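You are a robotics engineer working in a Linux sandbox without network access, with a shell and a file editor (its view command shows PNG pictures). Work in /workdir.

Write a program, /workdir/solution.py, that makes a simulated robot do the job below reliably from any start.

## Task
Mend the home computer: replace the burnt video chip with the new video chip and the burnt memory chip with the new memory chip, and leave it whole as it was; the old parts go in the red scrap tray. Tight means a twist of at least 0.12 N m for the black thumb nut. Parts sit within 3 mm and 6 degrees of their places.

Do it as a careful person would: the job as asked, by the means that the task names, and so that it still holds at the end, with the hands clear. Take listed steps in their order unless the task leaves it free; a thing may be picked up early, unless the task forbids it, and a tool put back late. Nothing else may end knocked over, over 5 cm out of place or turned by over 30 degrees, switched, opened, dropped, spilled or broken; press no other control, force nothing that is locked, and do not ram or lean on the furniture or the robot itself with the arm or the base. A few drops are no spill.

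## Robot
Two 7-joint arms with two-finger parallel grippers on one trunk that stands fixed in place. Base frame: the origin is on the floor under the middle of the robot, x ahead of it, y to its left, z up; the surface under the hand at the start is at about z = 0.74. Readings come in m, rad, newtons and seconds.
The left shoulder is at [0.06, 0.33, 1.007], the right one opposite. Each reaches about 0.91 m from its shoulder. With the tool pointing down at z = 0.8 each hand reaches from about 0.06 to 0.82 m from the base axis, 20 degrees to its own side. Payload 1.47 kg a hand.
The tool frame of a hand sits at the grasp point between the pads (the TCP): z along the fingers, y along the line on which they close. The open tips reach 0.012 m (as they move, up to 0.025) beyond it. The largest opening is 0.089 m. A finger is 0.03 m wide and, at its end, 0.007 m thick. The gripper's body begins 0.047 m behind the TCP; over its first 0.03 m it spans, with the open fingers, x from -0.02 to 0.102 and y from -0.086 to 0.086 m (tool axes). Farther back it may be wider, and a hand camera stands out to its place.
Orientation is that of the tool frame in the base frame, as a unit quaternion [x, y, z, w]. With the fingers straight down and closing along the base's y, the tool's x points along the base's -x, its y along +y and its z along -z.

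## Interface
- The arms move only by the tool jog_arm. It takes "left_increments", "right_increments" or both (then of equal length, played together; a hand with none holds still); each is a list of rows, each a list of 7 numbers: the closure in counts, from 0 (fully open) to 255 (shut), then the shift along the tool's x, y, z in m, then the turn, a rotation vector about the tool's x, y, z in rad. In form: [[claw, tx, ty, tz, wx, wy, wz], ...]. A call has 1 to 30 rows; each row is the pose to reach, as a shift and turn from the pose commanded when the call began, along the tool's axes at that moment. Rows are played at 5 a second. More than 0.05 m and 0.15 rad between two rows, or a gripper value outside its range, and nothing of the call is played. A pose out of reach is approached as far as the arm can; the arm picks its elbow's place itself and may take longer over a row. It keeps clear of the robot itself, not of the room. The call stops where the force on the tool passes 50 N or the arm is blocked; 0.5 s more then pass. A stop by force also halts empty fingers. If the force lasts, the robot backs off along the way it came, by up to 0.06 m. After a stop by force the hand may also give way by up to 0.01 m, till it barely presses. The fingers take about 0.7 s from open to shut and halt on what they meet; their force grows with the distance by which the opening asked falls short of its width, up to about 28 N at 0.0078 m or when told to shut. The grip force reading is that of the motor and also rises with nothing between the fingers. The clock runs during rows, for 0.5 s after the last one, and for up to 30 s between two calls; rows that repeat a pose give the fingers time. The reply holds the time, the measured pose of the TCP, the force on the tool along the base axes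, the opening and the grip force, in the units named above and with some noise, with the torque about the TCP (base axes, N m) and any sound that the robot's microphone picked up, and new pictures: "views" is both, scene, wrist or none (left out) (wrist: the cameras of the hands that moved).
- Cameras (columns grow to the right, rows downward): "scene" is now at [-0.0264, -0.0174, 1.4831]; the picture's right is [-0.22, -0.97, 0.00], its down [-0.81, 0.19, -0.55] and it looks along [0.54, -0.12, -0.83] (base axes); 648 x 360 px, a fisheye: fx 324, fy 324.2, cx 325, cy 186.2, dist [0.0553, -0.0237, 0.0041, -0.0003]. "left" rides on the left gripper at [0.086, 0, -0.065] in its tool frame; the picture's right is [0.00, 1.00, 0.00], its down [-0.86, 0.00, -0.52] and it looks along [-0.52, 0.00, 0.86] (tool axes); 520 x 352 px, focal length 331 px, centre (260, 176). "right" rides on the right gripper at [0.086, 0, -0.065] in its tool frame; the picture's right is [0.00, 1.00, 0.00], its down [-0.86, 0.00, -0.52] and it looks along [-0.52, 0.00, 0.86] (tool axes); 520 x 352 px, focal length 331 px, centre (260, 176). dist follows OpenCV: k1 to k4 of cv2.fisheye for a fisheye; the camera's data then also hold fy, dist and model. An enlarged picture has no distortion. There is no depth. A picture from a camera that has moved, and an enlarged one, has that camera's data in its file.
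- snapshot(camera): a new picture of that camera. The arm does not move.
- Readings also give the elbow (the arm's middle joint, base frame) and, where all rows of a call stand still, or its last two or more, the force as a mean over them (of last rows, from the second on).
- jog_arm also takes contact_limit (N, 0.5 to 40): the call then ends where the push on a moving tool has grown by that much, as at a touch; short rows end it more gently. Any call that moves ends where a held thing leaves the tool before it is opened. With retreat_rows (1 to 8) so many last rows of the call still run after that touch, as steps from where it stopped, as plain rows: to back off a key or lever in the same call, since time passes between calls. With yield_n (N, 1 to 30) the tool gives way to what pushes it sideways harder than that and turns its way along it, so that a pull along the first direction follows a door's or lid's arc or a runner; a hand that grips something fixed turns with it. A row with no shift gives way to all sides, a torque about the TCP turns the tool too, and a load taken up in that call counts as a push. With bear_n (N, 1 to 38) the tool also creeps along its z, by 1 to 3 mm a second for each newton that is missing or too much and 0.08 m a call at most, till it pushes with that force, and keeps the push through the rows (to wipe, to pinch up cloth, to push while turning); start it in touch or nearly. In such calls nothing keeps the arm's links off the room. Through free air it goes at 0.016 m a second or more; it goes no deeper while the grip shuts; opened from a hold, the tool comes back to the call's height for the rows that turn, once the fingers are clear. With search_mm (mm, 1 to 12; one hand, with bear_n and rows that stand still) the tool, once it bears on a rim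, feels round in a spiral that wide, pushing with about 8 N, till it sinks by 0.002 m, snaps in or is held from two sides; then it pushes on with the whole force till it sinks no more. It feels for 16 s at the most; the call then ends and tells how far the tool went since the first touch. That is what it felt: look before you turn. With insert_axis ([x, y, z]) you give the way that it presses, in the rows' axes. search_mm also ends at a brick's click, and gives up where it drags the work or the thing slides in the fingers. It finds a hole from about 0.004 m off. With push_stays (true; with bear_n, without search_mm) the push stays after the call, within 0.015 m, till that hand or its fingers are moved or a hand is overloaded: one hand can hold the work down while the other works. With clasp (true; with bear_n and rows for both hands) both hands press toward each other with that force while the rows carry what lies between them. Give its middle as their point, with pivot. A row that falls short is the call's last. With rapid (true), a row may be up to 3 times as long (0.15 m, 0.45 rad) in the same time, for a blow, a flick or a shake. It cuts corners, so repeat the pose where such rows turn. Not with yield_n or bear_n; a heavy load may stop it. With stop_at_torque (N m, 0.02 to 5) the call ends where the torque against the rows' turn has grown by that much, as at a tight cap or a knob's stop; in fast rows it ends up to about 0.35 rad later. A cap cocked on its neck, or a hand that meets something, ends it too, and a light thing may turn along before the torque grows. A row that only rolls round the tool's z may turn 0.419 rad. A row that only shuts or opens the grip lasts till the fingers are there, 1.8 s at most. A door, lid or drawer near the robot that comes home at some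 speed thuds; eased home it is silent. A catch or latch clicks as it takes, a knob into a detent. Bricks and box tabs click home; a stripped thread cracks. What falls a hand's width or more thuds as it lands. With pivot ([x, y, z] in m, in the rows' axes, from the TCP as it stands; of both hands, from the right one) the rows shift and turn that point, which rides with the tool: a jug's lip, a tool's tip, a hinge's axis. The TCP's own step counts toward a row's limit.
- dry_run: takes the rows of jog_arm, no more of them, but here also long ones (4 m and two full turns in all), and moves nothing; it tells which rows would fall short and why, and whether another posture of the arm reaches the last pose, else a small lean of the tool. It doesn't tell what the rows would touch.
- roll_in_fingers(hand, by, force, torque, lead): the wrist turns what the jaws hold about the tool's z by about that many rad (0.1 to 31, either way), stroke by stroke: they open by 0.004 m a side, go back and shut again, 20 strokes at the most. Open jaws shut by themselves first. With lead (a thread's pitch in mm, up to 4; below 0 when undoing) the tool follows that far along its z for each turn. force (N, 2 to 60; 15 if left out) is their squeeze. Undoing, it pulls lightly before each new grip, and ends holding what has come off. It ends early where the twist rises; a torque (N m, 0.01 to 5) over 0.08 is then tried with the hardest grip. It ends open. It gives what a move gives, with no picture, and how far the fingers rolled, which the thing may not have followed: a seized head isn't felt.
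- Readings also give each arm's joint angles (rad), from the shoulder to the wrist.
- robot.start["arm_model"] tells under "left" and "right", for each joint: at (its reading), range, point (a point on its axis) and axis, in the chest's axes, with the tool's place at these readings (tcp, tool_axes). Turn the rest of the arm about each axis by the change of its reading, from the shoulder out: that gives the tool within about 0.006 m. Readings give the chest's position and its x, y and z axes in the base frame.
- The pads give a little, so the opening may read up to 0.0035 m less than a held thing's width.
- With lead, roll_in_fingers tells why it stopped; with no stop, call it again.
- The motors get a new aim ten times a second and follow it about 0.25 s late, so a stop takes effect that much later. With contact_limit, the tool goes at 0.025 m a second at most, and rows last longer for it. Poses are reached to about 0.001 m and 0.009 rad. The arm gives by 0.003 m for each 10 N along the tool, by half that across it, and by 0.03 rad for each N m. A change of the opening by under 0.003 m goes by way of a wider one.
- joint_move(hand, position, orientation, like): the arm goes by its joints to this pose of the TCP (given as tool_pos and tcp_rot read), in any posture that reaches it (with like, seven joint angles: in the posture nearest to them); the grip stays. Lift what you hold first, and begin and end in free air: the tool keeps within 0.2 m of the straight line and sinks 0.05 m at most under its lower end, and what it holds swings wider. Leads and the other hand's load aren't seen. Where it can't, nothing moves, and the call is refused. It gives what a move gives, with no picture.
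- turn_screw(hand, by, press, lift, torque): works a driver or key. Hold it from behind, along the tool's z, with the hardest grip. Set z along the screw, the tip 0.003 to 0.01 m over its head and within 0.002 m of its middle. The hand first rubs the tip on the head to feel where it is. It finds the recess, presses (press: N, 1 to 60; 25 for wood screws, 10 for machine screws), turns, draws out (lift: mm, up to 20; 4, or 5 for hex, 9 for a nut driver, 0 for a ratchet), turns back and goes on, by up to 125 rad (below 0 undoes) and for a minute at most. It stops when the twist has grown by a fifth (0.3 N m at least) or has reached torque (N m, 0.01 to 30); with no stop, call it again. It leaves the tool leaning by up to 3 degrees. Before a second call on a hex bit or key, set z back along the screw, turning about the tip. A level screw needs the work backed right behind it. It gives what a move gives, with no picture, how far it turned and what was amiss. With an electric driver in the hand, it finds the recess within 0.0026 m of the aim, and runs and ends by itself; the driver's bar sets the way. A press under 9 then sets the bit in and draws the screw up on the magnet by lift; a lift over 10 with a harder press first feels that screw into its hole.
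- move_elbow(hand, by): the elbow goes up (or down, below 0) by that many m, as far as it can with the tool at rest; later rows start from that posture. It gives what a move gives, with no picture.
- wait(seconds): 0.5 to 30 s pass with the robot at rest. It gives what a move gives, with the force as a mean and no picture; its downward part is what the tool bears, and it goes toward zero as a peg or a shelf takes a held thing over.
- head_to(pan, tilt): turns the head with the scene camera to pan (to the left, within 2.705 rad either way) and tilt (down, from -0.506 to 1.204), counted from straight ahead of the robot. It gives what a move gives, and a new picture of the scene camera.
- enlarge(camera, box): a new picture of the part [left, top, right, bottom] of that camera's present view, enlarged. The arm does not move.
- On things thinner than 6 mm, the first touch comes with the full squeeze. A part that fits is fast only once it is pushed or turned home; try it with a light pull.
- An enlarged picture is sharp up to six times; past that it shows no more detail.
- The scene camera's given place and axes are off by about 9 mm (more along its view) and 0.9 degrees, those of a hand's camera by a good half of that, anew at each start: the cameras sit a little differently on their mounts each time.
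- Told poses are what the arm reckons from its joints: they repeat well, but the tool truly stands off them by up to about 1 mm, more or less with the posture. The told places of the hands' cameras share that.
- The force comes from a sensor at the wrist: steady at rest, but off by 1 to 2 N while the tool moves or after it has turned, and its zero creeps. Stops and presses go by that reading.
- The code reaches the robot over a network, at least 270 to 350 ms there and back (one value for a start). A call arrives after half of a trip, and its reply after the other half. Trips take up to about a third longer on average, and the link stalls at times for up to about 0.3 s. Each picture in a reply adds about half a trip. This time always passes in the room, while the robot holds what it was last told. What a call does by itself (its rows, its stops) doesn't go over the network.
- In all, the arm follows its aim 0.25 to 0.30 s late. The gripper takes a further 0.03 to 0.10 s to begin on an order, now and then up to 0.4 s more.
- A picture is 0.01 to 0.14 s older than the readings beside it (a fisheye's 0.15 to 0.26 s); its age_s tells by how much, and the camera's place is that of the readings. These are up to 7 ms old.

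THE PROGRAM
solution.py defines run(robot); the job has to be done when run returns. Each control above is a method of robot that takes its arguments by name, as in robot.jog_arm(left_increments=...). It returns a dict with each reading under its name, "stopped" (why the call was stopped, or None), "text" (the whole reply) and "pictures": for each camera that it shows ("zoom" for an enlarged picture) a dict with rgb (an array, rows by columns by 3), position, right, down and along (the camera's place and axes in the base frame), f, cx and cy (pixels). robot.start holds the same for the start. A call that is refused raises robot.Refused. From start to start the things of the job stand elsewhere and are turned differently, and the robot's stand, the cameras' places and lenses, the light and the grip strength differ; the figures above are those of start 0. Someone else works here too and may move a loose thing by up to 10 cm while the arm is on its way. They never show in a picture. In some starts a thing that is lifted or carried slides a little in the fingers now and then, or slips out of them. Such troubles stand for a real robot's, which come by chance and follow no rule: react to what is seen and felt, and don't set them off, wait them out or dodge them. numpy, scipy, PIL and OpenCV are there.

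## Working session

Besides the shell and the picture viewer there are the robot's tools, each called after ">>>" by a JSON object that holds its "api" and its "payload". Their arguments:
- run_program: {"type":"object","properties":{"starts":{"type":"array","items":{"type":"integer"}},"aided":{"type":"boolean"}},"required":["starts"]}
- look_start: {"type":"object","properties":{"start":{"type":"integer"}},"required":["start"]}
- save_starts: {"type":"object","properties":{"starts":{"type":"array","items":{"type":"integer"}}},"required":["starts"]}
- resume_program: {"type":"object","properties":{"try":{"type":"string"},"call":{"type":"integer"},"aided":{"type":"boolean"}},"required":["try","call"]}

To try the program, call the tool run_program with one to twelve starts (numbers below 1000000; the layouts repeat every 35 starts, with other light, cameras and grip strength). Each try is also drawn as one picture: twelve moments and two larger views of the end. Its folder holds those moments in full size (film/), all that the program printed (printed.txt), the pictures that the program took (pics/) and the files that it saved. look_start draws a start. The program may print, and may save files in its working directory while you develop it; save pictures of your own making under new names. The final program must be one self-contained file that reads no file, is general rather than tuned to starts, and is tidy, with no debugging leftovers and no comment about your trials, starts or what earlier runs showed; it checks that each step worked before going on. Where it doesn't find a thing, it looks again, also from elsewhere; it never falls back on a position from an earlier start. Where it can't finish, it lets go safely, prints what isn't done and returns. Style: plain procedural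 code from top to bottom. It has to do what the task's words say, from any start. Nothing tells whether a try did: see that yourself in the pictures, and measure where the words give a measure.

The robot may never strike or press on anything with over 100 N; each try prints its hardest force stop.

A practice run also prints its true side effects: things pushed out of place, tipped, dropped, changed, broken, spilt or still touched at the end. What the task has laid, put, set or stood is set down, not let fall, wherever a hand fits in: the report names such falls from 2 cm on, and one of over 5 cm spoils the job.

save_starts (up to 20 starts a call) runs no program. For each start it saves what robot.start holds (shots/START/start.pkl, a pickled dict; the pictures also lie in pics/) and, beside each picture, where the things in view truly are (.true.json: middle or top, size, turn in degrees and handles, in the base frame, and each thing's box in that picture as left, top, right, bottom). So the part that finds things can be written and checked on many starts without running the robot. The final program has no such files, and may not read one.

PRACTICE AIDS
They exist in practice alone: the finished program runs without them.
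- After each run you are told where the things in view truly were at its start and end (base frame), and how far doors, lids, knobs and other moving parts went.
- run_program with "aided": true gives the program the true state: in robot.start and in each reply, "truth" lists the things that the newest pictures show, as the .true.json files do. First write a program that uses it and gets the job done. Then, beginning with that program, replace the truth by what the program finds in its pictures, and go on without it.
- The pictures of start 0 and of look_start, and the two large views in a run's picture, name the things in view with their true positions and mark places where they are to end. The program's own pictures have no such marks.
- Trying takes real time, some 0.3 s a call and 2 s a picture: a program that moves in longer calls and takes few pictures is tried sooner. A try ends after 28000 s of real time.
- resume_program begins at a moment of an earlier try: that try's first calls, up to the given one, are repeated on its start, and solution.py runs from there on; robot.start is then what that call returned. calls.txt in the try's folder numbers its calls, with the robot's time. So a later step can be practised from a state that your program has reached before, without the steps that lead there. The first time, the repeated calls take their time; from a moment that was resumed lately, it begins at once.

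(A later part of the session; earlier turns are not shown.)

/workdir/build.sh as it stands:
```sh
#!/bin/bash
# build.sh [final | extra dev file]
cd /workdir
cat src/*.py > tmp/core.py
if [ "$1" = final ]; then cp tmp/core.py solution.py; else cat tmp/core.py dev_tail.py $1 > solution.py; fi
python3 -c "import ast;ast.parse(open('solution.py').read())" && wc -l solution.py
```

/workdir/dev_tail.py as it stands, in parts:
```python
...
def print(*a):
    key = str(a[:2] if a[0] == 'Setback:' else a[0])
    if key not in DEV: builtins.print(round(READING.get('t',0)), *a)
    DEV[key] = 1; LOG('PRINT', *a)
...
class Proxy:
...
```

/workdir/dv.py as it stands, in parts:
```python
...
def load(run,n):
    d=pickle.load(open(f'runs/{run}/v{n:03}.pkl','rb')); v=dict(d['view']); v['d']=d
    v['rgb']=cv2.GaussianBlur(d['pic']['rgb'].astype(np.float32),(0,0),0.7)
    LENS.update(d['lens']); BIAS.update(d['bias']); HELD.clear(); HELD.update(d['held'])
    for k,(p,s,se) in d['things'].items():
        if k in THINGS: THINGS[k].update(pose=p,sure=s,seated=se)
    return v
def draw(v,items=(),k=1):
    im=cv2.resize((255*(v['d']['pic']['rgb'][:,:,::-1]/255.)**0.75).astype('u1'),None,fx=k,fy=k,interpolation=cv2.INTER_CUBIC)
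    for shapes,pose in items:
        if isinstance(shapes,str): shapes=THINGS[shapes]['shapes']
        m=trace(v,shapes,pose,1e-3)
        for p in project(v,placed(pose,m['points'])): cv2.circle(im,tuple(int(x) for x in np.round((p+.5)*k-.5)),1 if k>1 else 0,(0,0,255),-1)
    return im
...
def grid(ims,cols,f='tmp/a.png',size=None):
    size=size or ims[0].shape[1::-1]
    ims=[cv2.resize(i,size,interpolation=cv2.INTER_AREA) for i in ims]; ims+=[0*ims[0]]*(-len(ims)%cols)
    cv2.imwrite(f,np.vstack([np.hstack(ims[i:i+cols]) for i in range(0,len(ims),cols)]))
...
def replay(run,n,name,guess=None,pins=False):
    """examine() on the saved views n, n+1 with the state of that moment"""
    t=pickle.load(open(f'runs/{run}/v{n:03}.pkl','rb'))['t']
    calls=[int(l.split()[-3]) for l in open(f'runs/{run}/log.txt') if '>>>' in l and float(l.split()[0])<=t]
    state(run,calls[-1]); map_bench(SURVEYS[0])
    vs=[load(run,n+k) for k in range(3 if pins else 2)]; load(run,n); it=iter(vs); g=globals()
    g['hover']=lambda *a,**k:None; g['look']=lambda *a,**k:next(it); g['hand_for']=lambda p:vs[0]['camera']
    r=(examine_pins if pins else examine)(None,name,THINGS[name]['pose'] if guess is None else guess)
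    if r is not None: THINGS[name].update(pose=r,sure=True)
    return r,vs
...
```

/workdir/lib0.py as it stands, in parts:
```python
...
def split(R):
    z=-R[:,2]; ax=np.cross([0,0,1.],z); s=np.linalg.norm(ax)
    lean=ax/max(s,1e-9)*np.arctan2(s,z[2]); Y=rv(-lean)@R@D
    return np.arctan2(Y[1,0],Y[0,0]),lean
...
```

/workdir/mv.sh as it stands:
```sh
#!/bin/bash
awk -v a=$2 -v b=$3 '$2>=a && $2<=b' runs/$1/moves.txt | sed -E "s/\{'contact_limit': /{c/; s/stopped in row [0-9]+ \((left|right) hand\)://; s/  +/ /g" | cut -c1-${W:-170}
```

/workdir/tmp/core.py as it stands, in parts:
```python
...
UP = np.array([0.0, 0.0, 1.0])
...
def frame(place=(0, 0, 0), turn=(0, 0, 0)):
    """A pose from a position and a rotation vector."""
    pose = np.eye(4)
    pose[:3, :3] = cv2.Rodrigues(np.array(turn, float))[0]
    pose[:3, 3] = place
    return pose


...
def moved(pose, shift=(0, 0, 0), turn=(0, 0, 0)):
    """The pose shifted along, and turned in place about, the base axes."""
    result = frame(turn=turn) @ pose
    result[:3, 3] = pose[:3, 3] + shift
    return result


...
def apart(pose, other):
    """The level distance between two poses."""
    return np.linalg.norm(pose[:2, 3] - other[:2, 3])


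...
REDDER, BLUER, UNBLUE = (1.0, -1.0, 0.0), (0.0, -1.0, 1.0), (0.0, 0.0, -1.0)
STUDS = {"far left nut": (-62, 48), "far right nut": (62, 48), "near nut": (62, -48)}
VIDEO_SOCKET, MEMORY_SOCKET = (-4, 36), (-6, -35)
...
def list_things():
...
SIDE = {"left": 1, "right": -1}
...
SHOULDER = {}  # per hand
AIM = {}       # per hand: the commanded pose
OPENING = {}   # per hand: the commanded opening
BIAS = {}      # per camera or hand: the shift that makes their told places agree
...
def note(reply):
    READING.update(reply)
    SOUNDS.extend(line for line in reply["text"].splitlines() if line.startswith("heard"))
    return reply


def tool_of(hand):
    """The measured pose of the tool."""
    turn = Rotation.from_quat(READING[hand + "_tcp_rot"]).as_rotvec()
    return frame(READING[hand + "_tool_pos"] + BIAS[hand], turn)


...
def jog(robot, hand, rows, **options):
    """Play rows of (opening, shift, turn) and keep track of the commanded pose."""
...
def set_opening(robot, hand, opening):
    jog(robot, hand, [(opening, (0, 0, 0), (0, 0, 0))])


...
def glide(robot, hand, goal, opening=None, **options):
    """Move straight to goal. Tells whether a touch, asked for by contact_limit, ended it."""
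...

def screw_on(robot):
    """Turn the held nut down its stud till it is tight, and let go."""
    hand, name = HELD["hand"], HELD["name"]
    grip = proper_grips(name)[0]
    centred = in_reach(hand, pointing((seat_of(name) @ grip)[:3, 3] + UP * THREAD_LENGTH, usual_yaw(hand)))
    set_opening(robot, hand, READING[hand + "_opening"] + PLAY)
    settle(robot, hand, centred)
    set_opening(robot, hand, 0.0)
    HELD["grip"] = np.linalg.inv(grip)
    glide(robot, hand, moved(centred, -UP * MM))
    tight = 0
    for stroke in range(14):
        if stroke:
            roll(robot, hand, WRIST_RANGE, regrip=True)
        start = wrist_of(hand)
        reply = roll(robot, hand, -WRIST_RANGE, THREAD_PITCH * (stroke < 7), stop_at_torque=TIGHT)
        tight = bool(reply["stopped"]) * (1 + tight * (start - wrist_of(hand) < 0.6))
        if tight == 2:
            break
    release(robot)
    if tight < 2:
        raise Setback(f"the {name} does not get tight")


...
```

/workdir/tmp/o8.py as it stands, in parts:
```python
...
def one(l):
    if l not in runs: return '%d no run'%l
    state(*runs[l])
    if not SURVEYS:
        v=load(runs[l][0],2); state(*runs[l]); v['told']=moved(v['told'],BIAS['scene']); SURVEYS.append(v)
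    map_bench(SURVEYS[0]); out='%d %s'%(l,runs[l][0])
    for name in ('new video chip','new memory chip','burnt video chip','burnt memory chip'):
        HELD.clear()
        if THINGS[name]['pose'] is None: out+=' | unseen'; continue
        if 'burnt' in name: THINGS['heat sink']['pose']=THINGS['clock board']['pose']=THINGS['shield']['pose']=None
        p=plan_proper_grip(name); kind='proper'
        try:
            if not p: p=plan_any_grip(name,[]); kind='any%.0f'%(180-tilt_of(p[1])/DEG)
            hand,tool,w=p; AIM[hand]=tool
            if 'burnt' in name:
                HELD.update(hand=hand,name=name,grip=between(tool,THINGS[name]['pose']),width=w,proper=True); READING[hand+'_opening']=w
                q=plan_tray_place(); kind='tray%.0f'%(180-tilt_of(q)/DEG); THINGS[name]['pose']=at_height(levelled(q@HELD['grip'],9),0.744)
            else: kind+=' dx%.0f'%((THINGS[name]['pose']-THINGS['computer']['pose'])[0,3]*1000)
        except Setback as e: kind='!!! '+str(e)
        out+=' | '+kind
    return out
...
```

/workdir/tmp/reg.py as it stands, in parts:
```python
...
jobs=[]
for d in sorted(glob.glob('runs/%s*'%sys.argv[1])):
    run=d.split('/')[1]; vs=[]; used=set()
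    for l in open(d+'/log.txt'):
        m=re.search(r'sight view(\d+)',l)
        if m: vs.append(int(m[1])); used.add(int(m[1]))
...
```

>>> {"api": "run_program", "payload": {"starts": [104,123,127,131,132,133,135,136,125,114,116,120]}}

```text
start 104: the program ran to its end; ended at 1259 s after 633 calls; force stops 0; side effects: none; picture: runs/023_start104/film.png
truly, at the start (base frame, m): tin shield middle [0.565, 0.068, 0.777], turned -90.0 degrees; new video chip middle [0.811, 0.08, 0.745], turned 68.0 degrees; new memory chip middle [0.667, 0.169, 0.745], turned 72.0 degrees; sound chip middle [0.527, -0.046, 0.758], turned -90.0 degrees; system chip middle [0.563, -0.046, 0.758], turned -90.0 degrees; black thumb nut middle [0.613, 0.13, 0.791], turned -90.0 degrees; black thumb nut middle [0.613, 0.006, 0.791], turned -90.0 degrees; black thumb nut middle [0.517, 0.006, 0.791], turned -90.0 degrees; scrap top [0.722, -0.041, 0.744], turned 74.0 degrees; control panel middle [0.59, -0.235, 0.753], turned 0.0 degrees; panel rest middle [0.59, -0.235, 0.746], turned 0.0 degrees; red scrap tray middle [0.722, -0.041, 0.751], turned 74.0 degrees; dust washer middle [0.76, -0.275, 0.751], turned 90.0 degrees; washer stand middle [0.76, -0.275, 0.747], turned 90.0 degrees; lever unit middle [0.725, -0.355, 0.781], turned -90.0 degrees
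truly, at the end (base frame, m): tin shield middle [0.566, 0.067, 0.777], turned -90.0 degrees; sound chip middle [0.527, -0.046, 0.758], turned -90.0 degrees; system chip middle [0.563, -0.046, 0.758], turned -90.0 degrees; black thumb nut middle [0.613, 0.006, 0.791], turned -130.0 degrees; black thumb nut middle [0.517, 0.006, 0.791], turned 158.0 degrees; burnt video chip middle [0.716, -0.059, 0.749], turned -104.0 degrees; scrap top [0.722, -0.041, 0.744], turned 74.0 degrees; yellow cloth middle [0.563, 0.605, 0.76], its own corners [[0.459, 0.648, 0.75], [0.502, 0.566, 0.741], [0.616, 0.516, 0.741], [0.585, 0.672, 0.742]], 23% lying open; arcade stick case middle [0.565, -0.48, 0.771], turned -90.0 degrees; thumb nut middle [0.725, -0.59, 0.748], turned 90.0 degrees; thumb nut middle [0.725, -0.535, 0.748], turned 90.0 degrees; encoder board middle [0.725, -0.455, 0.745], turned -90.0 degrees; ball top middle [0.785, -0.58, 0.756], turned 90.0 degrees; lever unit middle [0.725, -0.355, 0.781], turned -90.0 degrees; sticker box middle [0.715, 0.81, 0.755], turned -95.0 degrees; stall tray middle [0.455, 0.895, 0.754], turned -90.0 degrees
1259 Both chips are replaced and the computer is shut again.

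start 123: the program ran to its end; ended at 1492 s after 736 calls; force stops 0; side effects: none; picture: runs/023_start123/film.png
truly, at the start (base frame, m): tin shield middle [0.615, 0.118, 0.777], turned -90.0 degrees; new video chip middle [0.714, 0.177, 0.745], turned 69.0 degrees; new memory chip middle [0.715, 0.017, 0.745], turned -106.0 degrees; sound chip middle [0.577, 0.004, 0.758], turned -90.0 degrees; system chip middle [0.613, 0.004, 0.758], turned -90.0 degrees; black thumb nut middle [0.663, 0.18, 0.791], turned -90.0 degrees; black thumb nut middle [0.663, 0.056, 0.791], turned -90.0 degrees; black thumb nut middle [0.567, 0.056, 0.791], turned -90.0 degrees; scrap top [0.79, 0.015, 0.744], turned -90.0 degrees; control panel middle [0.64, -0.185, 0.753], turned 0.0 degrees; panel rest middle [0.64, -0.185, 0.746], turned 0.0 degrees; arcade stick case middle [0.615, -0.43, 0.771], turned -90.0 degrees
truly, at the end (base frame, m): tin shield middle [0.616, 0.118, 0.777], turned -90.0 degrees; new memory chip middle [0.58, 0.124, 0.758], turned -90.0 degrees; sound chip middle [0.577, 0.004, 0.758], turned -90.0 degrees; system chip middle [0.613, 0.004, 0.758], turned -90.0 degrees; black thumb nut middle [0.663, 0.056, 0.791], turned -139.0 degrees; black thumb nut middle [0.567, 0.056, 0.791], turned 173.0 degrees; burnt video chip middle [0.792, -0.015, 0.749], turned -45.0 degrees; scrap top [0.79, 0.015, 0.744], turned -90.0 degrees; yellow cloth middle [0.613, 0.655, 0.76], its own corners [[0.509, 0.698, 0.75], [0.551, 0.616, 0.741], [0.666, 0.566, 0.741], [0.635, 0.723, 0.742]], 23% lying open; arcade stick case middle [0.615, -0.43, 0.771], turned -90.0 degrees; ball top middle [0.835, -0.53, 0.756], turned 90.0 degrees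; encoder board middle [0.775, -0.405, 0.745], turned -90.0 degrees; lever unit middle [0.775, -0.305, 0.781], turned -90.0 degrees; sticker box middle [0.765, 0.86, 0.755], turned -95.0 degrees; stall tray middle [0.505, 0.945, 0.754], turned -90.0 degrees
1492 Both chips are replaced and the computer is shut again.

start 127: the program ran to its end; ended at 1234 s after 633 calls; force stops 0; side effects: none; picture: runs/023_start127/film.png
truly, at the start (base frame, m): tin shield middle [0.665, 0.118, 0.777], turned -90.0 degrees; new video chip middle [0.723, 0.271, 0.745], turned -19.0 degrees; new memory chip middle [0.817, 0.256, 0.745], turned 161.0 degrees; sound chip middle [0.627, 0.004, 0.758], turned -90.0 degrees; system chip middle [0.663, 0.004, 0.758], turned -90.0 degrees; black thumb nut middle [0.713, 0.18, 0.791], turned -90.0 degrees; black thumb nut middle [0.713, 0.056, 0.791], turned -90.0 degrees; black thumb nut middle [0.617, 0.056, 0.791], turned -90.0 degrees; scrap top [0.84, 0.015, 0.744], turned -90.0 degrees; control panel middle [0.69, -0.185, 0.753], turned 0.0 degrees; panel rest middle [0.69, -0.185, 0.746], turned 0.0 degrees
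truly, at the end (base frame, m): tin shield middle [0.665, 0.118, 0.777], turned -90.0 degrees; sound chip middle [0.627, 0.004, 0.758], turned -90.0 degrees; system chip middle [0.663, 0.004, 0.758], turned -90.0 degrees; black thumb nut middle [0.713, 0.056, 0.791], turned -37.0 degrees; black thumb nut middle [0.617, 0.056, 0.791], turned -140.0 degrees; burnt video chip middle [0.844, 0.029, 0.749], turned -30.0 degrees; scrap top [0.84, 0.015, 0.744], turned -90.0 degrees; yellow cloth middle [0.663, 0.655, 0.76], its own corners [[0.559, 0.698, 0.75], [0.602, 0.616, 0.741], [0.716, 0.566, 0.741], [0.685, 0.722, 0.742]], 23% lying open; arcade stick case middle [0.665, -0.43, 0.771], turned -90.0 degrees; encoder board middle [0.825, -0.405, 0.745], turned -90.0 degrees; ball top middle [0.885, -0.53, 0.756], turned 90.0 degrees; folded black t-shirt middle [0.492, 0.94, 0.775], turned -89.0 degrees; stall tray middle [0.555, 0.945, 0.754], turned -90.0 degrees; folded black t-shirt middle [0.502, 0.944, 0.754], turned -91.0 degrees; lever unit middle [0.825, -0.305, 0.781], turned -90.0 degrees; sticker box middle [0.815, 0.86, 0.755], turned -95.0 degrees
1234 Both chips are replaced and the computer is shut again.

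start 131: the program ran to its end; ended at 1133 s after 546 calls; force stops 0; side effects: none; picture: runs/023_start131/film.png
truly, at the start (base frame, m): tin shield middle [0.565, -0.082, 0.777], turned -90.0 degrees; new video chip middle [0.631, 0.087, 0.745], turned 130.0 degrees; new memory chip middle [0.51, 0.098, 0.745], turned -134.0 degrees; sound chip middle [0.527, -0.196, 0.758], turned -90.0 degrees; system chip middle [0.563, -0.196, 0.758], turned -90.0 degrees; black thumb nut middle [0.613, -0.02, 0.791], turned -90.0 degrees; black thumb nut middle [0.613, -0.144, 0.791], turned -90.0 degrees; black thumb nut middle [0.517, -0.144, 0.791], turned -90.0 degrees; scrap top [0.74, -0.185, 0.744], turned -90.0 degrees; control panel middle [0.59, -0.385, 0.753], turned 0.0 degrees; panel rest middle [0.59, -0.385, 0.746], turned 0.0 degrees; chip pad middle [0.74, -0.045, 0.744], turned -90.0 degrees; yellow cloth middle [0.563, 0.455, 0.76], its own corners [[0.459, 0.498, 0.75], [0.501, 0.416, 0.741], [0.616, 0.366, 0.741], [0.585, 0.523, 0.742]], 23% lying open
truly, at the end (base frame, m): tin shield middle [0.566, -0.081, 0.777], turned -90.0 degrees; sound chip middle [0.527, -0.196, 0.758], turned -90.0 degrees; system chip middle [0.563, -0.196, 0.758], turned -90.0 degrees; black thumb nut middle [0.613, -0.02, 0.791], turned 117.0 degrees; black thumb nut middle [0.613, -0.144, 0.791], turned 153.0 degrees; black thumb nut middle [0.517, -0.144, 0.791], turned 123.0 degrees; burnt video chip middle [0.741, -0.159, 0.749], turned -135.0 degrees; scrap top [0.74, -0.185, 0.744], turned -90.0 degrees; arcade stick case middle [0.565, -0.63, 0.771], turned -90.0 degrees; yellow cloth middle [0.563, 0.455, 0.76], its own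 corners [[0.459, 0.498, 0.75], [0.501, 0.416, 0.741], [0.616, 0.366, 0.741], [0.585, 0.523, 0.742]], 23% lying open; lever unit middle [0.725, -0.505, 0.781], turned -90.0 degrees; encoder board middle [0.725, -0.605, 0.745], turned -90.0 degrees; sticker box middle [0.715, 0.66, 0.755], turned -95.0 degrees; control panel middle [0.59, -0.385, 0.753], turned 0.0 degrees; thumb nut middle [0.725, -0.685, 0.748], turned 90.0 degrees; stall tray middle [0.455, 0.745, 0.754], turned -90.0 degrees
1133 Both chips are replaced and the computer is shut again.

start 132: the program ran to its end; ended at 1157 s after 586 calls; force stops 0; side effects: none; picture: runs/023_start132/film.png
truly, at the start (base frame, m): tin shield middle [0.565, 0.018, 0.777], turned -90.0 degrees; new video chip middle [0.775, 0.159, 0.745], turned -71.0 degrees; new memory chip middle [0.414, -0.076, 0.745], turned -164.0 degrees; sound chip middle [0.527, -0.096, 0.758], turned -90.0 degrees; system chip middle [0.563, -0.096, 0.758], turned -90.0 degrees; black thumb nut middle [0.613, 0.08, 0.791], turned -90.0 degrees; black thumb nut middle [0.613, -0.044, 0.791], turned -90.0 degrees; black thumb nut middle [0.517, -0.044, 0.791], turned -90.0 degrees; scrap top [0.749, -0.072, 0.744], turned 94.0 degrees; control panel middle [0.59, -0.285, 0.753], turned 0.0 degrees; panel rest middle [0.59, -0.285, 0.746], turned 0.0 degrees
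truly, at the end (base frame, m): tin shield middle [0.566, 0.019, 0.777], turned -90.0 degrees; new memory chip middle [0.53, 0.024, 0.758], turned -90.0 degrees; sound chip middle [0.527, -0.096, 0.758], turned -90.0 degrees; system chip middle [0.563, -0.096, 0.758], turned -90.0 degrees; black thumb nut middle [0.613, -0.044, 0.791], turned -146.0 degrees; black thumb nut middle [0.517, -0.044, 0.791], turned 167.0 degrees; burnt video chip middle [0.746, -0.052, 0.749], turned -120.0 degrees; scrap top [0.749, -0.072, 0.744], turned 94.0 degrees; yellow cloth middle [0.563, 0.555, 0.76], its own corners [[0.459, 0.598, 0.75], [0.501, 0.516, 0.741], [0.616, 0.466, 0.741], [0.585, 0.623, 0.742]], 23% lying open; arcade stick case middle [0.565, -0.53, 0.771], turned -90.0 degrees; thumb nut middle [0.725, -0.585, 0.748], turned 90.0 degrees; thumb nut middle [0.725, -0.64, 0.748], turned 90.0 degrees; encoder board middle [0.725, -0.505, 0.745], turned -90.0 degrees; shaft sleeve middle [0.78, -0.56, 0.759], turned 90.0 degrees; ball top middle [0.785, -0.63, 0.756], turned 90.0 degrees; lever unit middle [0.725, -0.405, 0.781], turned -90.0 degrees
1156 Both chips are replaced and the computer is shut again.

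start 133: the program ran to its end; ended at 1372 s after 686 calls; force stops 0; side effects: none; picture: runs/023_start133/film.png
truly, at the start (base frame, m): tin shield middle [0.665, 0.068, 0.777], turned -90.0 degrees; new video chip middle [0.798, 0.199, 0.745], turned 144.0 degrees; new memory chip middle [0.804, 0.306, 0.745], turned 67.0 degrees; sound chip middle [0.627, -0.046, 0.758], turned -90.0 degrees; system chip middle [0.663, -0.046, 0.758], turned -90.0 degrees; black thumb nut middle [0.713, 0.13, 0.791], turned -90.0 degrees; black thumb nut middle [0.713, 0.006, 0.791], turned -90.0 degrees; black thumb nut middle [0.617, 0.006, 0.791], turned -90.0 degrees; scrap top [0.858, -0.023, 0.744], turned 74.0 degrees
truly, at the end (base frame, m): tin shield middle [0.666, 0.068, 0.777], turned -90.0 degrees; sound chip middle [0.627, -0.046, 0.758], turned -90.0 degrees; system chip middle [0.663, -0.046, 0.758], turned -90.0 degrees; black thumb nut middle [0.713, 0.006, 0.791], turned -56.0 degrees; black thumb nut middle [0.617, 0.006, 0.791], turned -178.0 degrees; scrap top [0.859, -0.023, 0.744], turned 74.0 degrees; yellow cloth middle [0.663, 0.605, 0.76], its own corners [[0.559, 0.648, 0.75], [0.602, 0.566, 0.741], [0.716, 0.516, 0.741], [0.685, 0.672, 0.742]], 23% lying open; arcade stick case middle [0.665, -0.48, 0.771], turned -90.0 degrees; encoder board middle [0.825, -0.455, 0.745], turned -90.0 degrees; folded black t-shirt middle [0.492, 0.89, 0.775], turned -89.0 degrees; stall tray middle [0.555, 0.895, 0.754], turned -90.0 degrees; folded black t-shirt middle [0.502, 0.894, 0.754], turned -91.0 degrees; ball top middle [0.885, -0.58, 0.756], turned 90.0 degrees; sticker box middle [0.815, 0.81, 0.755], turned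 -95.0 degrees; lever unit middle [0.825, -0.355, 0.781], turned -90.0 degrees; control panel middle [0.69, -0.235, 0.753], turned 0.0 degrees
1372 Both chips are replaced and the computer is shut again.

start 135: the program ran to its end; ended at 1186 s after 614 calls; force stops 0; side effects: none; picture: runs/023_start135/film.png
truly, at the start (base frame, m): tin shield middle [0.615, 0.068, 0.777], turned -90.0 degrees; new video chip middle [0.573, 0.237, 0.745], turned -82.0 degrees; new memory chip middle [0.637, 0.278, 0.745], turned -158.0 degrees; sound chip middle [0.577, -0.046, 0.758], turned -90.0 degrees; system chip middle [0.613, -0.046, 0.758], turned -90.0 degrees; black thumb nut middle [0.663, 0.13, 0.791], turned -90.0 degrees; black thumb nut middle [0.663, 0.006, 0.791], turned -90.0 degrees; black thumb nut middle [0.567, 0.006, 0.791], turned -90.0 degrees; scrap top [0.79, -0.035, 0.744], turned -90.0 degrees; control panel middle [0.64, -0.235, 0.753], turned 0.0 degrees; panel rest middle [0.64, -0.235, 0.746], turned 0.0 degrees; yellow cloth middle [0.613, 0.605, 0.76], its own corners [[0.509, 0.648, 0.75], [0.552, 0.566, 0.741], [0.666, 0.516, 0.741], [0.635, 0.672, 0.742]], 23% lying open; chip pad middle [0.79, 0.105, 0.744], turned -90.0 degrees
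truly, at the end (base frame, m): tin shield middle [0.616, 0.068, 0.777], turned -90.0 degrees; sound chip middle [0.577, -0.046, 0.758], turned -90.0 degrees; system chip middle [0.613, -0.046, 0.758], turned -90.0 degrees; black thumb nut middle [0.663, 0.13, 0.791], turned -155.0 degrees; black thumb nut middle [0.663, 0.006, 0.791], turned -124.0 degrees; black thumb nut middle [0.567, 0.006, 0.791], turned 173.0 degrees; burnt video chip middle [0.792, -0.052, 0.749], turned -150.0 degrees; scrap top [0.79, -0.035, 0.744], turned -90.0 degrees; yellow cloth middle [0.613, 0.605, 0.76], its own corners [[0.509, 0.648, 0.75], [0.552, 0.566, 0.741], [0.666, 0.516, 0.741], [0.635, 0.672, 0.742]], 23% lying open; arcade stick case middle [0.615, -0.48, 0.771], turned -90.0 degrees; thumb nut middle [0.775, -0.59, 0.748], turned 90.0 degrees; thumb nut middle [0.775, -0.535, 0.748], turned 90.0 degrees; encoder board middle [0.775, -0.455, 0.745], turned -90.0 degrees; ball top middle [0.835, -0.58, 0.756], turned 90.0 degrees; lever unit middle [0.775, -0.355, 0.781], turned -90.0 degrees; folded black t-shirt middle [0.442, 0.89, 0.775], turned -89.0 degrees
1186 Both chips are replaced and the computer is shut again.

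start 136: the program ran to its end; ended at 1919 s after 885 calls; force stops 0; side effects: none; picture: runs/023_start136/film.png
truly, at the start (base frame, m): tin shield middle [0.565, 0.018, 0.777], turned -90.0 degrees; new video chip middle [0.784, 0.012, 0.745], turned -147.0 degrees; new memory chip middle [0.57, 0.178, 0.745], turned -64.0 degrees; sound chip middle [0.527, -0.096, 0.758], turned -90.0 degrees; system chip middle [0.563, -0.096, 0.758], turned -90.0 degrees; black thumb nut middle [0.613, 0.08, 0.791], turned -90.0 degrees; black thumb nut middle [0.613, -0.044, 0.791], turned -90.0 degrees; black thumb nut middle [0.517, -0.044, 0.791], turned -90.0 degrees; scrap top [0.74, -0.085, 0.744], turned -90.0 degrees; control panel middle [0.59, -0.285, 0.753], turned 0.0 degrees; panel rest middle [0.59, -0.285, 0.746], turned 0.0 degrees
truly, at the end (base frame, m): tin shield middle [0.566, 0.018, 0.777], turned -90.0 degrees; sound chip middle [0.527, -0.096, 0.758], turned -90.0 degrees; system chip middle [0.563, -0.096, 0.758], turned -90.0 degrees; black thumb nut middle [0.613, 0.08, 0.791], turned 167.0 degrees; black thumb nut middle [0.613, -0.044, 0.791], turned -149.0 degrees; black thumb nut middle [0.517, -0.044, 0.791], turned -29.0 degrees; burnt video chip middle [0.74, -0.102, 0.749], turned -120.0 degrees; scrap top [0.74, -0.085, 0.744], turned -90.0 degrees; yellow cloth middle [0.563, 0.555, 0.76], its own corners [[0.459, 0.598, 0.75], [0.501, 0.516, 0.741], [0.616, 0.466, 0.741], [0.585, 0.623, 0.742]], 23% lying open; arcade stick case middle [0.565, -0.53, 0.771], turned -90.0 degrees; thumb nut middle [0.725, -0.585, 0.748], turned 90.0 degrees; thumb nut middle [0.725, -0.64, 0.748], turned 90.0 degrees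; encoder board middle [0.725, -0.505, 0.745], turned -90.0 degrees; shaft sleeve middle [0.78, -0.56, 0.759], turned 90.0 degrees; ball top middle [0.785, -0.63, 0.756], turned 90.0 degrees; lever unit middle [0.725, -0.405, 0.781], turned -90.0 degrees
380 Setback: the near nut slipped out of the fingers
698 Setback: the new video chip slipped out of the fingers
1100 Setback: the new video chip needs a better grip
1919 Both chips are replaced and the computer is shut again.

start 125: the program ran to its end; ended at 1203 s after 598 calls; force stops 0; side effects: none; picture: runs/023_start125/film.png
truly, at the start (base frame, m): tin shield middle [0.615, 0.118, 0.777], turned -90.0 degrees; new video chip middle [0.85, 0.154, 0.745], turned -53.0 degrees; new memory chip middle [0.719, 0.242, 0.745], turned 107.0 degrees; sound chip middle [0.577, 0.004, 0.758], turned -90.0 degrees; system chip middle [0.613, 0.004, 0.758], turned -90.0 degrees; black thumb nut middle [0.663, 0.18, 0.791], turned -90.0 degrees; black thumb nut middle [0.663, 0.056, 0.791], turned -90.0 degrees; black thumb nut middle [0.567, 0.056, 0.791], turned -90.0 degrees; scrap top [0.774, 0.011, 0.744], turned 29.0 degrees; control panel middle [0.64, -0.185, 0.753], turned 0.0 degrees; panel rest middle [0.64, -0.185, 0.746], turned 0.0 degrees; chip pad middle [0.79, 0.155, 0.744], turned -90.0 degrees
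truly, at the end (base frame, m): tin shield middle [0.616, 0.118, 0.777], turned -90.0 degrees; sound chip middle [0.577, 0.004, 0.758], turned -90.0 degrees; system chip middle [0.613, 0.004, 0.758], turned -90.0 degrees; black thumb nut middle [0.663, 0.056, 0.791], turned -119.0 degrees; black thumb nut middle [0.567, 0.056, 0.791], turned 162.0 degrees; burnt video chip middle [0.75, -0.003, 0.749], turned -60.0 degrees; scrap top [0.774, 0.011, 0.744], turned 29.0 degrees; yellow cloth middle [0.613, 0.655, 0.76], its own corners [[0.509, 0.698, 0.75], [0.552, 0.616, 0.741], [0.666, 0.566, 0.741], [0.635, 0.722, 0.742]], 23% lying open; arcade stick case middle [0.615, -0.43, 0.771], turned -90.0 degrees; thumb nut middle [0.775, -0.54, 0.748], turned 90.0 degrees; ball top middle [0.835, -0.53, 0.756], turned 90.0 degrees; encoder board middle [0.775, -0.405, 0.745], turned -90.0 degrees; lever unit middle [0.775, -0.305, 0.781], turned -90.0 degrees; sticker box middle [0.765, 0.86, 0.755], turned -95.0 degrees; stall tray middle [0.505, 0.945, 0.754], turned -90.0 degrees
1202 Both chips are replaced and the computer is shut again.

start 114: the program ran to its end; ended at 1478 s after 711 calls; force stops 0; side effects: none; picture: runs/023_start114/film.png
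truly, at the start (base frame, m): tin shield middle [0.615, -0.032, 0.777], turned -90.0 degrees; new video chip middle [0.82, -0.016, 0.748], turned -89.0 degrees; new memory chip middle [0.719, 0.172, 0.745], turned -60.0 degrees; sound chip middle [0.577, -0.146, 0.758], turned -90.0 degrees; system chip middle [0.613, -0.146, 0.758], turned -90.0 degrees; black thumb nut middle [0.663, 0.03, 0.791], turned -90.0 degrees; black thumb nut middle [0.663, -0.094, 0.791], turned -90.0 degrees; black thumb nut middle [0.567, -0.094, 0.791], turned -90.0 degrees; scrap top [0.79, -0.135, 0.744], turned -90.0 degrees; control panel middle [0.64, -0.335, 0.753], turned 0.0 degrees; panel rest middle [0.64, -0.335, 0.746], turned 0.0 degrees
truly, at the end (base frame, m): tin shield middle [0.616, -0.033, 0.777], turned -90.0 degrees; new video chip middle [0.651, -0.028, 0.758], turned -90.0 degrees; processor chip middle [0.616, -0.028, 0.758], turned -90.0 degrees; new memory chip middle [0.58, -0.026, 0.759], turned -90.0 degrees; sound chip middle [0.577, -0.146, 0.758], turned -90.0 degrees; system chip middle [0.613, -0.146, 0.758], turned -90.0 degrees; heat sink middle [0.651, -0.028, 0.767], turned -90.0 degrees; clock board middle [0.58, -0.026, 0.769], turned -90.0 degrees; black thumb nut middle [0.567, -0.094, 0.791], turned 51.0 degrees; burnt video chip middle [0.79, -0.161, 0.749], turned -151.0 degrees; scrap top [0.79, -0.135, 0.744], turned -90.0 degrees; arcade stick case middle [0.615, -0.58, 0.771], turned -90.0 degrees; yellow cloth middle [0.613, 0.505, 0.76], its own corners [[0.509, 0.548, 0.75], [0.551, 0.466, 0.741], [0.666, 0.416, 0.741], [0.635, 0.573, 0.742]], 23% lying open; folded black t-shirt middle [0.442, 0.79, 0.775], turned -89.0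 degrees; encoder board middle [0.775, -0.555, 0.745], turned -90.0 degrees; thumb nut middle [0.775, -0.635, 0.748], turned 90.0 degrees
1478 Both chips are replaced and the computer is shut again.

start 116: the program ran to its end; ended at 1855 s after 900 calls; force stops 0; side effects: none; picture: runs/023_start116/film.png
truly, at the start (base frame, m): tin shield middle [0.665, 0.118, 0.777], turned -90.0 degrees; new video chip middle [0.808, 0.184, 0.752], turned 56.0 degrees; new memory chip middle [0.788, 0.312, 0.745], turned 3.0 degrees; sound chip middle [0.627, 0.004, 0.758], turned -90.0 degrees; system chip middle [0.663, 0.004, 0.758], turned -90.0 degrees; black thumb nut middle [0.713, 0.18, 0.791], turned -90.0 degrees; black thumb nut middle [0.713, 0.056, 0.791], turned -90.0 degrees; black thumb nut middle [0.617, 0.056, 0.791], turned -90.0 degrees; scrap top [0.84, 0.015, 0.744], turned -90.0 degrees; control panel middle [0.69, -0.185, 0.753], turned 0.0 degrees; panel rest middle [0.69, -0.185, 0.746], turned 0.0 degrees; yellow cloth middle [0.663, 0.655, 0.76], its own corners [[0.559, 0.698, 0.75], [0.601, 0.616, 0.741], [0.716, 0.566, 0.741], [0.685, 0.723, 0.742]], 23% lying open
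truly, at the end (base frame, m): tin shield middle [0.665, 0.118, 0.777], turned -90.0 degrees; sound chip middle [0.627, 0.004, 0.758], turned -90.0 degrees; system chip middle [0.663, 0.004, 0.758], turned -90.0 degrees; black thumb nut middle [0.713, 0.056, 0.791], turned -58.0 degrees; black thumb nut middle [0.617, 0.056, 0.791], turned -132.0 degrees; scrap top [0.84, 0.015, 0.744], turned -90.0 degrees; yellow cloth middle [0.663, 0.655, 0.76], its own corners [[0.559, 0.698, 0.75], [0.601, 0.616, 0.741], [0.716, 0.566, 0.741], [0.685, 0.723, 0.742]], 23% lying open; arcade stick case middle [0.665, -0.43, 0.771], turned -90.0 degrees; encoder board middle [0.825, -0.405, 0.745], turned -90.0 degrees; ball top middle [0.885, -0.53, 0.756], turned 90.0 degrees; folded black t-shirt middle [0.492, 0.941, 0.775], turned -89.0 degrees; stall tray middle [0.555, 0.945, 0.754], turned -90.0 degrees; folded black t-shirt middle [0.502, 0.945, 0.754], turned -91.0 degrees; sticker box middle [0.815, 0.86, 0.755], turned -95.0 degrees; lever unit middle [0.825, -0.305, 0.781], turned -90.0 degrees
558 Setback: the fingers missed the new video chip
859 Setback: the new video chip needs a better grip
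1247 Setback: the clock board slipped out of the fingers
1855 Both chips are replaced and the computer is shut again.

start 120: the program ran to its end; ended at 1398 s after 700 calls; force stops 0; side effects: none; picture: runs/023_start120/film.png
truly, at the start (base frame, m): tin shield middle [0.665, 0.068, 0.777], turned -90.0 degrees; new video chip middle [0.9, 0.196, 0.745], turned 149.0 degrees; new memory chip middle [0.705, 0.281, 0.745], turned -123.0 degrees; sound chip middle [0.627, -0.046, 0.758], turned -90.0 degrees; system chip middle [0.663, -0.046, 0.758], turned -90.0 degrees; black thumb nut middle [0.713, 0.13, 0.791], turned -90.0 degrees; black thumb nut middle [0.713, 0.006, 0.791], turned -90.0 degrees; black thumb nut middle [0.617, 0.006, 0.791], turned -90.0 degrees; scrap top [0.838, -0.019, 0.744], turned -170.0 degrees; control panel middle [0.69, -0.235, 0.753], turned 0.0 degrees; panel rest middle [0.69, -0.235, 0.746], turned 0.0 degrees
truly, at the end (base frame, m): tin shield middle [0.665, 0.068, 0.777], turned -90.0 degrees; sound chip middle [0.627, -0.046, 0.758], turned -90.0 degrees; system chip middle [0.663, -0.046, 0.758], turned -90.0 degrees; black thumb nut middle [0.713, 0.006, 0.791], turned -10.0 degrees; black thumb nut middle [0.617, 0.006, 0.791], turned -161.0 degrees; scrap top [0.838, -0.018, 0.744], turned -170.0 degrees; yellow cloth middle [0.663, 0.605, 0.76], its own corners [[0.559, 0.648, 0.75], [0.601, 0.566, 0.741], [0.716, 0.516, 0.741], [0.685, 0.673, 0.742]], 23% lying open; arcade stick case middle [0.665, -0.48, 0.771], turned -90.0 degrees; encoder board middle [0.825, -0.455, 0.745], turned -90.0 degrees; folded black t-shirt middle [0.492, 0.891, 0.775], turned -89.0 degrees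; stall tray middle [0.555, 0.895, 0.754], turned -90.0 degrees; folded black t-shirt middle [0.502, 0.895, 0.754], turned -91.0 degrees; ball top middle [0.885, -0.58, 0.756], turned 90.0 degrees; sticker box middle [0.815, 0.81, 0.755], turned -95.0 degrees; lever unit middle [0.825, -0.355, 0.781], turned -90.0 degrees; control panel middle [0.69, -0.235, 0.753], turned 0.0 degrees
592 Setback: the new video chip slipped out of the fingers
610 Setback: the fingers met something on their way to the new video chip
654 Setback: the left arm did not get to its goal
1398 Both chips are replaced and the computer is shut again.
```

```bash
cd /workdir && cat > verify.py <<'EOF'
# verify.py batch : last picture of every fitting/scrapping step, nut torques
exec(open('dv.py').read())
import re
ims=[]
for d in sorted(glob.glob('runs/%s*'%sys.argv[1])):
    run=d.split('/')[1]; step=None; last={}; res={}
    for l in open(d+'/log.txt'):
        m=re.search(r'>>> (\w+) (.*) call',l)
        if m: step=(m[1],m[2])
        m=re.search(r'sight view(\d+)',l)
        if m and step: last[step]=int(m[1])
        if 'screw_on' in l: res[step[1]]=float(l.split()[0])
    M=[l for l in open(d+'/moves.txt') if 'stop_at_torque' in l]
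    tq=[max(abs(float(re.search(r'Mz (\S+)',l)[1])) for l in M if t-15<float(l.split()[1])<t) for t in res.values()]
    print(run,'torques',tq)
    for k in [('fit','new video chip'),('fit','heat sink'),('fit','new memory chip'),('fit','clock board'),('scrap','burnt memory chip'),('fit','far left nut'),('fit','far right nut'),('fit','near nut')]:
        im=cv2.resize(draw(load(run,last[k])),(180,120),interpolation=cv2.INTER_AREA) if k in last else np.zeros((120,180,3),'u1')
        if k[1]=='new video chip': cv2.putText(im,run[9:],(2,14),0,0.5,(0,255,255),2)
        ims.append(im)
grid(ims,8)
EOF
python3 verify.py 023
```

```text
023_start104 torques [0.18, 0.26, 0.25]
023_start114 torques [0.2, 0.07, 0.25]
023_start116 torques [0.26, 0.21, 0.19]
023_start120 torques [0.22, 0.21, 0.19]
023_start123 torques [0.25, 0.23, 0.15]
023_start125 torques [0.15, 0.18, 0.21]
023_start127 torques [0.18, 0.07, 0.11]
023_start131 torques [0.12, 0.13, 0.18]
023_start132 torques [0.19, 0.04, 0.11]
023_start133 torques [0.22, 0.24, 0.13]
023_start135 torques [0.05, 0.2, 0.12]
023_start136 torques [0.25, 0.16, 0.24]
```

View /workdir/tmp/a.png

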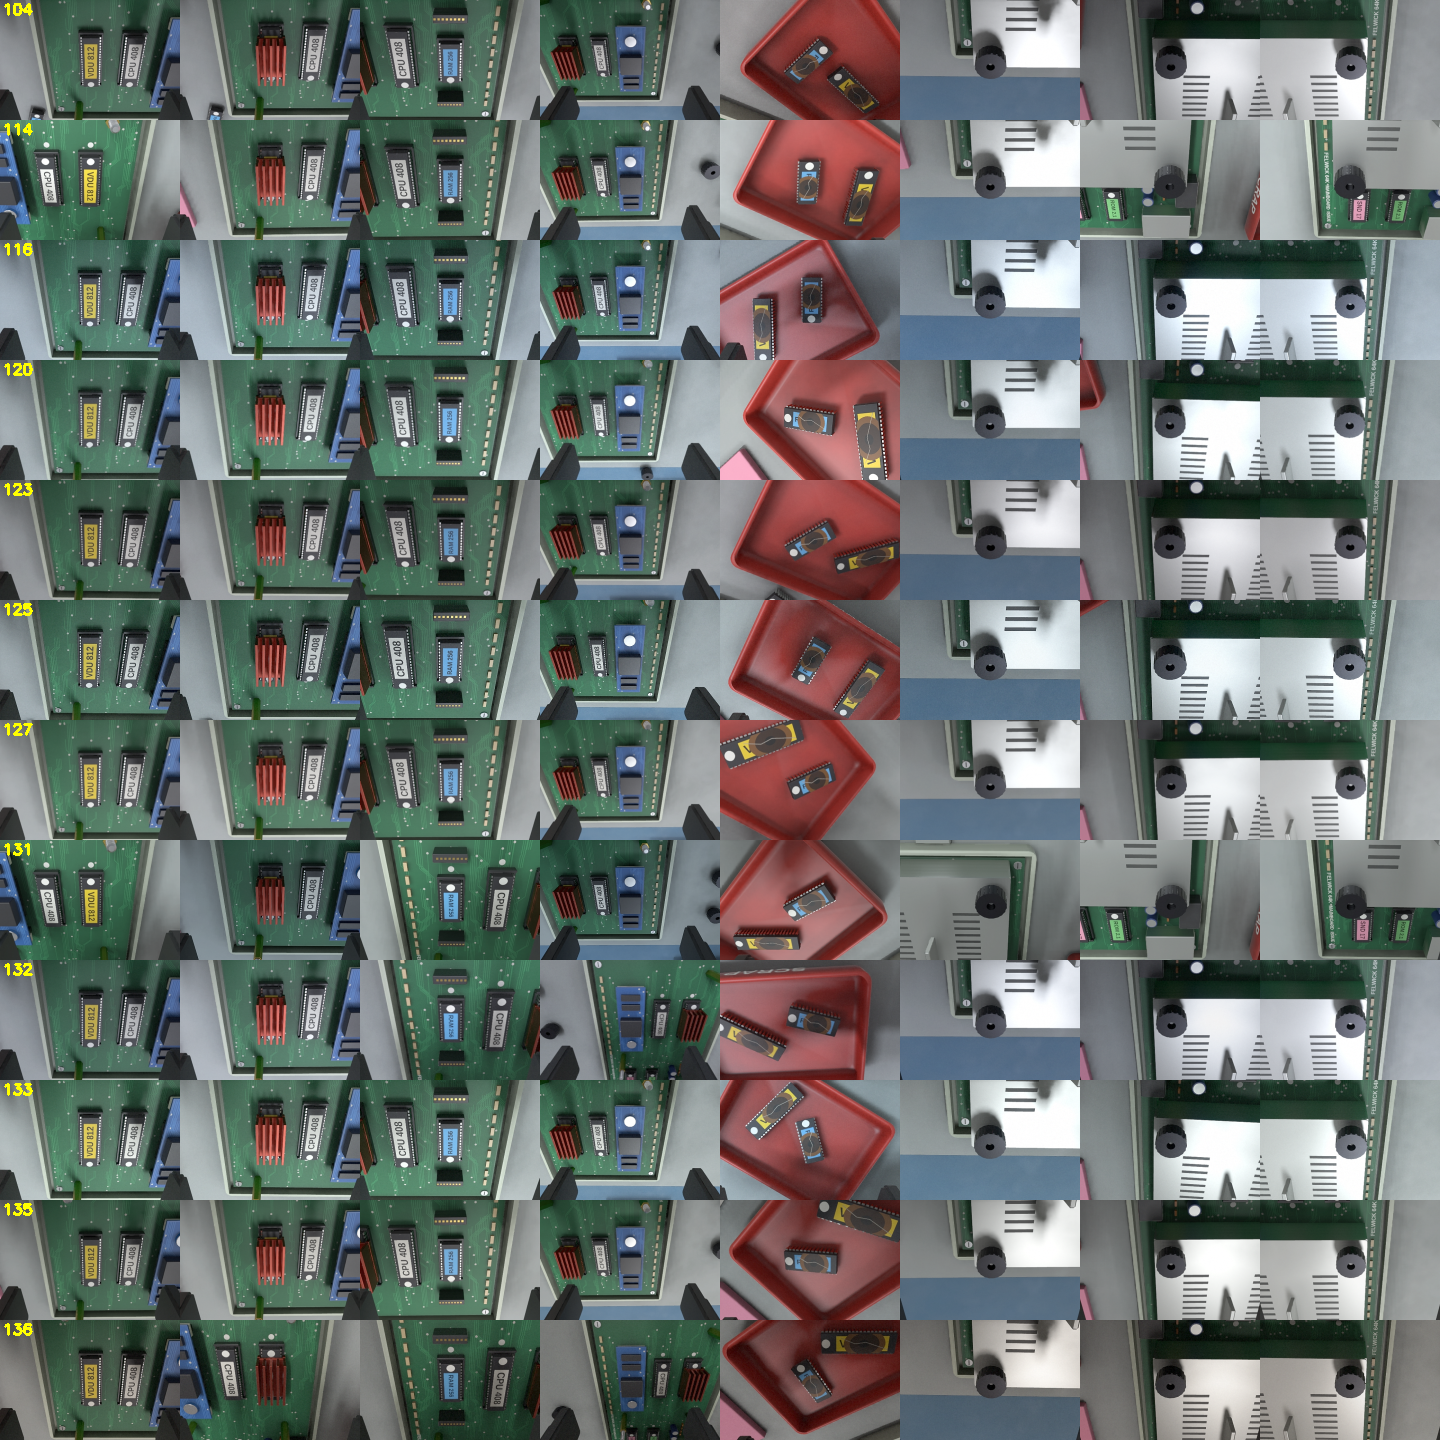

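```bash
cd /workdir && for r in 127 132 135; do grep "stop_at_torque" runs/023_start$r/moves.txt | grep stopped | sed -E 's/F \[.*\] Mz/Mz/; s/\{.*\}//' | cut -c1-260; echo; done
```

```text
510 972.8 l 13 255  (712.8 180.1 810.2 y126.8 t-0.2) Mz 0.01 op 0.0192 27.6 j 0.6 1.0 -0.7 1.2 0.6 1.2 2.2 stopped in row 3 (left hand): the torque grew by the amount asked; the commanded pose is now the measured one
512 976.5 l 14 255  (712.5 179.9 811.1 y138.5 t-0.1) Mz -0.18 op 0.0184 27.7 j 0.7 1.0 -0.7 1.2 0.6 1.2 2.3 stopped in row 3 (left hand): the torque grew by the amount asked; the commanded pose is now the measured one
558 1080.1 l 13 255  (713.0 56.5 809.4 y-121.3 t-0.2) Mz -0.07 op 0.0184 27.6 j 0.3 1.1 0.1 0.8 -0.1 1.2 -1.7 stopped in row 13 (left hand): the torque grew by the amount asked; the commanded pose is now the measured one
560 1085.8 l 14 255  (712.6 56.2 809.3 y132.7 t-0.4) Mz -0.05 op 0.0197 28.3 j 0.6 1.1 -0.5 0.8 0.4 1.3 2.6 stopped in row 2 (left hand): the torque grew by the amount asked; the commanded pose is now the measured one
624 1214.3 l 13 255  (616.9 55.6 809.7 y80.8 t-0.3) Mz -0.11 op 0.0184 27.4 j 0.8 0.7 -0.5 1.5 0.4 1.0 1.7 stopped in row 4 (left hand): the torque grew by the amount asked; the commanded pose is now the measured one
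626 1218.5 l 14 255  (616.8 56.6 809.4 y111.3 t-0.3) Mz -0.07 op 0.0189 27.4 j 0.9 0.8 -0.6 1.5 0.5 1.0 2.1 stopped in row 3 (left hand): the torque grew by the amount asked; the commanded pose is now the measured one

475 910.0 l 13 255  (613.5 79.0 811.7 y96.3 t-0.2) Mz -0.16 op 0.0183 27.9 j 1.2 1.0 -1.1 1.6 1.0 1.2 1.6 stopped in row 3 (left hand): the torque grew by the amount asked; the commanded pose is now the measured one
477 914.3 l 14 255  (613.6 79.5 811.5 y137.7 t-0.2) Mz -0.19 op 0.0183 28.0 j 1.2 1.1 -1.2 1.5 1.1 1.3 2.3 stopped in row 2 (left hand): the torque grew by the amount asked; the commanded pose is now the measured one
526 1021.8 l 13 255  (612.9 -44.4 809.7 y-133.1 t-0.4) Mz 0.0 op 0.0195 27.3 j 0.9 0.9 -0.5 1.2 0.4 1.1 -1.9 stopped in row 13 (left hand): the torque grew by the amount asked; the commanded pose is now the measured one
528 1027.3 l 13 255  (612.9 -44.1 809.5 y137.7 t-0.2) Mz -0.04 op 0.0191 27.3 j 1.2 1.2 -1.1 1.2 1.0 1.3 2.6 stopped in row 2 (left hand): the torque grew by the amount asked; the commanded pose is now the measured one
577 1134.5 l 13 255  (516.7 -44.4 809.2 y-165.6 t-0.1) Mz -0.06 op 0.0195 28.0 j 1.1 0.6 -0.5 1.7 0.3 0.9 -2.4 stopped in row 13 (left hand): the torque grew by the amount asked; the commanded pose is now the measured one
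579 1140.6 l 13 255  (516.9 -43.5 808.3 y101.6 t-0.3) Mz -0.11 op 0.0183 27.6 j 1.5 1.0 -1.2 1.6 1.0 1.2 1.9 stopped in row 3 (left hand): the torque grew by the amount asked; the commanded pose is now the measured one

507 938.2 l 13 255  (662.3 129.0 809.1 y-131.1 t-0.5) Mz -0.05 op 0.0192 27.7 j 0.7 0.8 -0.6 1.4 0.5 1.0 -2.2 stopped in row 13 (left hand): the torque grew by the amount asked; the commanded pose is now the measured one
509 944.3 l 13 255  (663.1 129.9 808.7 y138.1 t-0.4) Mz -0.04 op 0.0184 28.0 j 1.0 1.2 -1.2 1.4 1.1 1.3 2.2 stopped in row 3 (left hand): the torque grew by the amount asked; the commanded pose is now the measured one
557 1052.9 l 13 255  (663.8 6.9 809.4 y-130.3 t-0.2) Mz -0.2 op 0.0195 27.7 j 0.8 1.0 -0.5 1.1 0.5 1.2 -2.0 stopped in row 13 (left hand): the torque grew by the amount asked; the commanded pose is now the measured one
559 1058.8 l 14 255  (662.8 6.7 809.0 y117.8 t-0.2) Mz 0.06 op 0.0192 27.6 j 1.0 1.2 -1.1 1.0 1.0 1.4 2.2 stopped in row 3 (left hand): the torque grew by the amount asked; the commanded pose is now the measured one
605 1163.6 l 13 255  (567.7 6.1 809.7 y-157.9 t-0.3) Mz -0.12 op 0.0184 28.0 j 1.0 0.7 -0.5 1.6 0.4 0.9 -2.4 stopped in row 13 (left hand): the torque grew by the amount asked; the commanded pose is now the measured one
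607 1169.4 l 13 255  (567.0 6.0 809.2 y138.3 t-0.3) Mz -0.06 op 0.0195 28.1 j 1.4 1.1 -1.3 1.6 1.1 1.3 2.4 stopped in row 2 (left hand): the torque grew by the amount asked; the commanded pose is now the measured one
```

```bash
cd /workdir && cat > x_torque.py <<'EOF'

def run(robot):
    robot = Proxy(robot)
    note(robot.start); list_things(); h = 'left'
    for c in (*SIDE, 'scene'): BIAS[c] = np.zeros(3)
    AIM[h] = tool_of(h); OPENING[h] = 0.0; SHOULDER[h] = np.array([0.06, 0.33, 1.007])
    def yaws():
        r = robot.snapshot(camera=h)
        return [t['yaw'] for t in r['truth'] if 'black thumb' in t['name'] and apart(frame(t['centre']), tool_of(h)) < 0.01]
    def undo():
        out = []
        for k in range(24):
            r = jog(robot, h, [(0.0, (0, 0, 0), UP * -0.012)])
            out.append(r[h + '_moment'][2])
            if k % 4 == 0: out.append(yaws())
        builtins.print(out)
    undo()
    set_opening(robot, h, 0.035); at = AIM[h]
    glide(robot, h, moved(at, UP * 0.04)); glide(robot, h, moved(at, (0, 0.1235, 0.04))); glide(robot, h, moved(at, (0, 0.1235, 0)), contact_limit=5)
    set_opening(robot, h, 0.0)
    undo()
EOF
./build.sh x_torque.py; sed -n '557,562p' runs/023_start135/calls.txt | cut -c1-150
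```

```text
1865 solution.py
557 1052.9 s jog_arm
558 1057.4 s jog_arm
559 1058.8 s jog_arm
560 1060.1 s jog_arm
561 1061.4 s jog_arm
562 1066.3 s jog_arm
```

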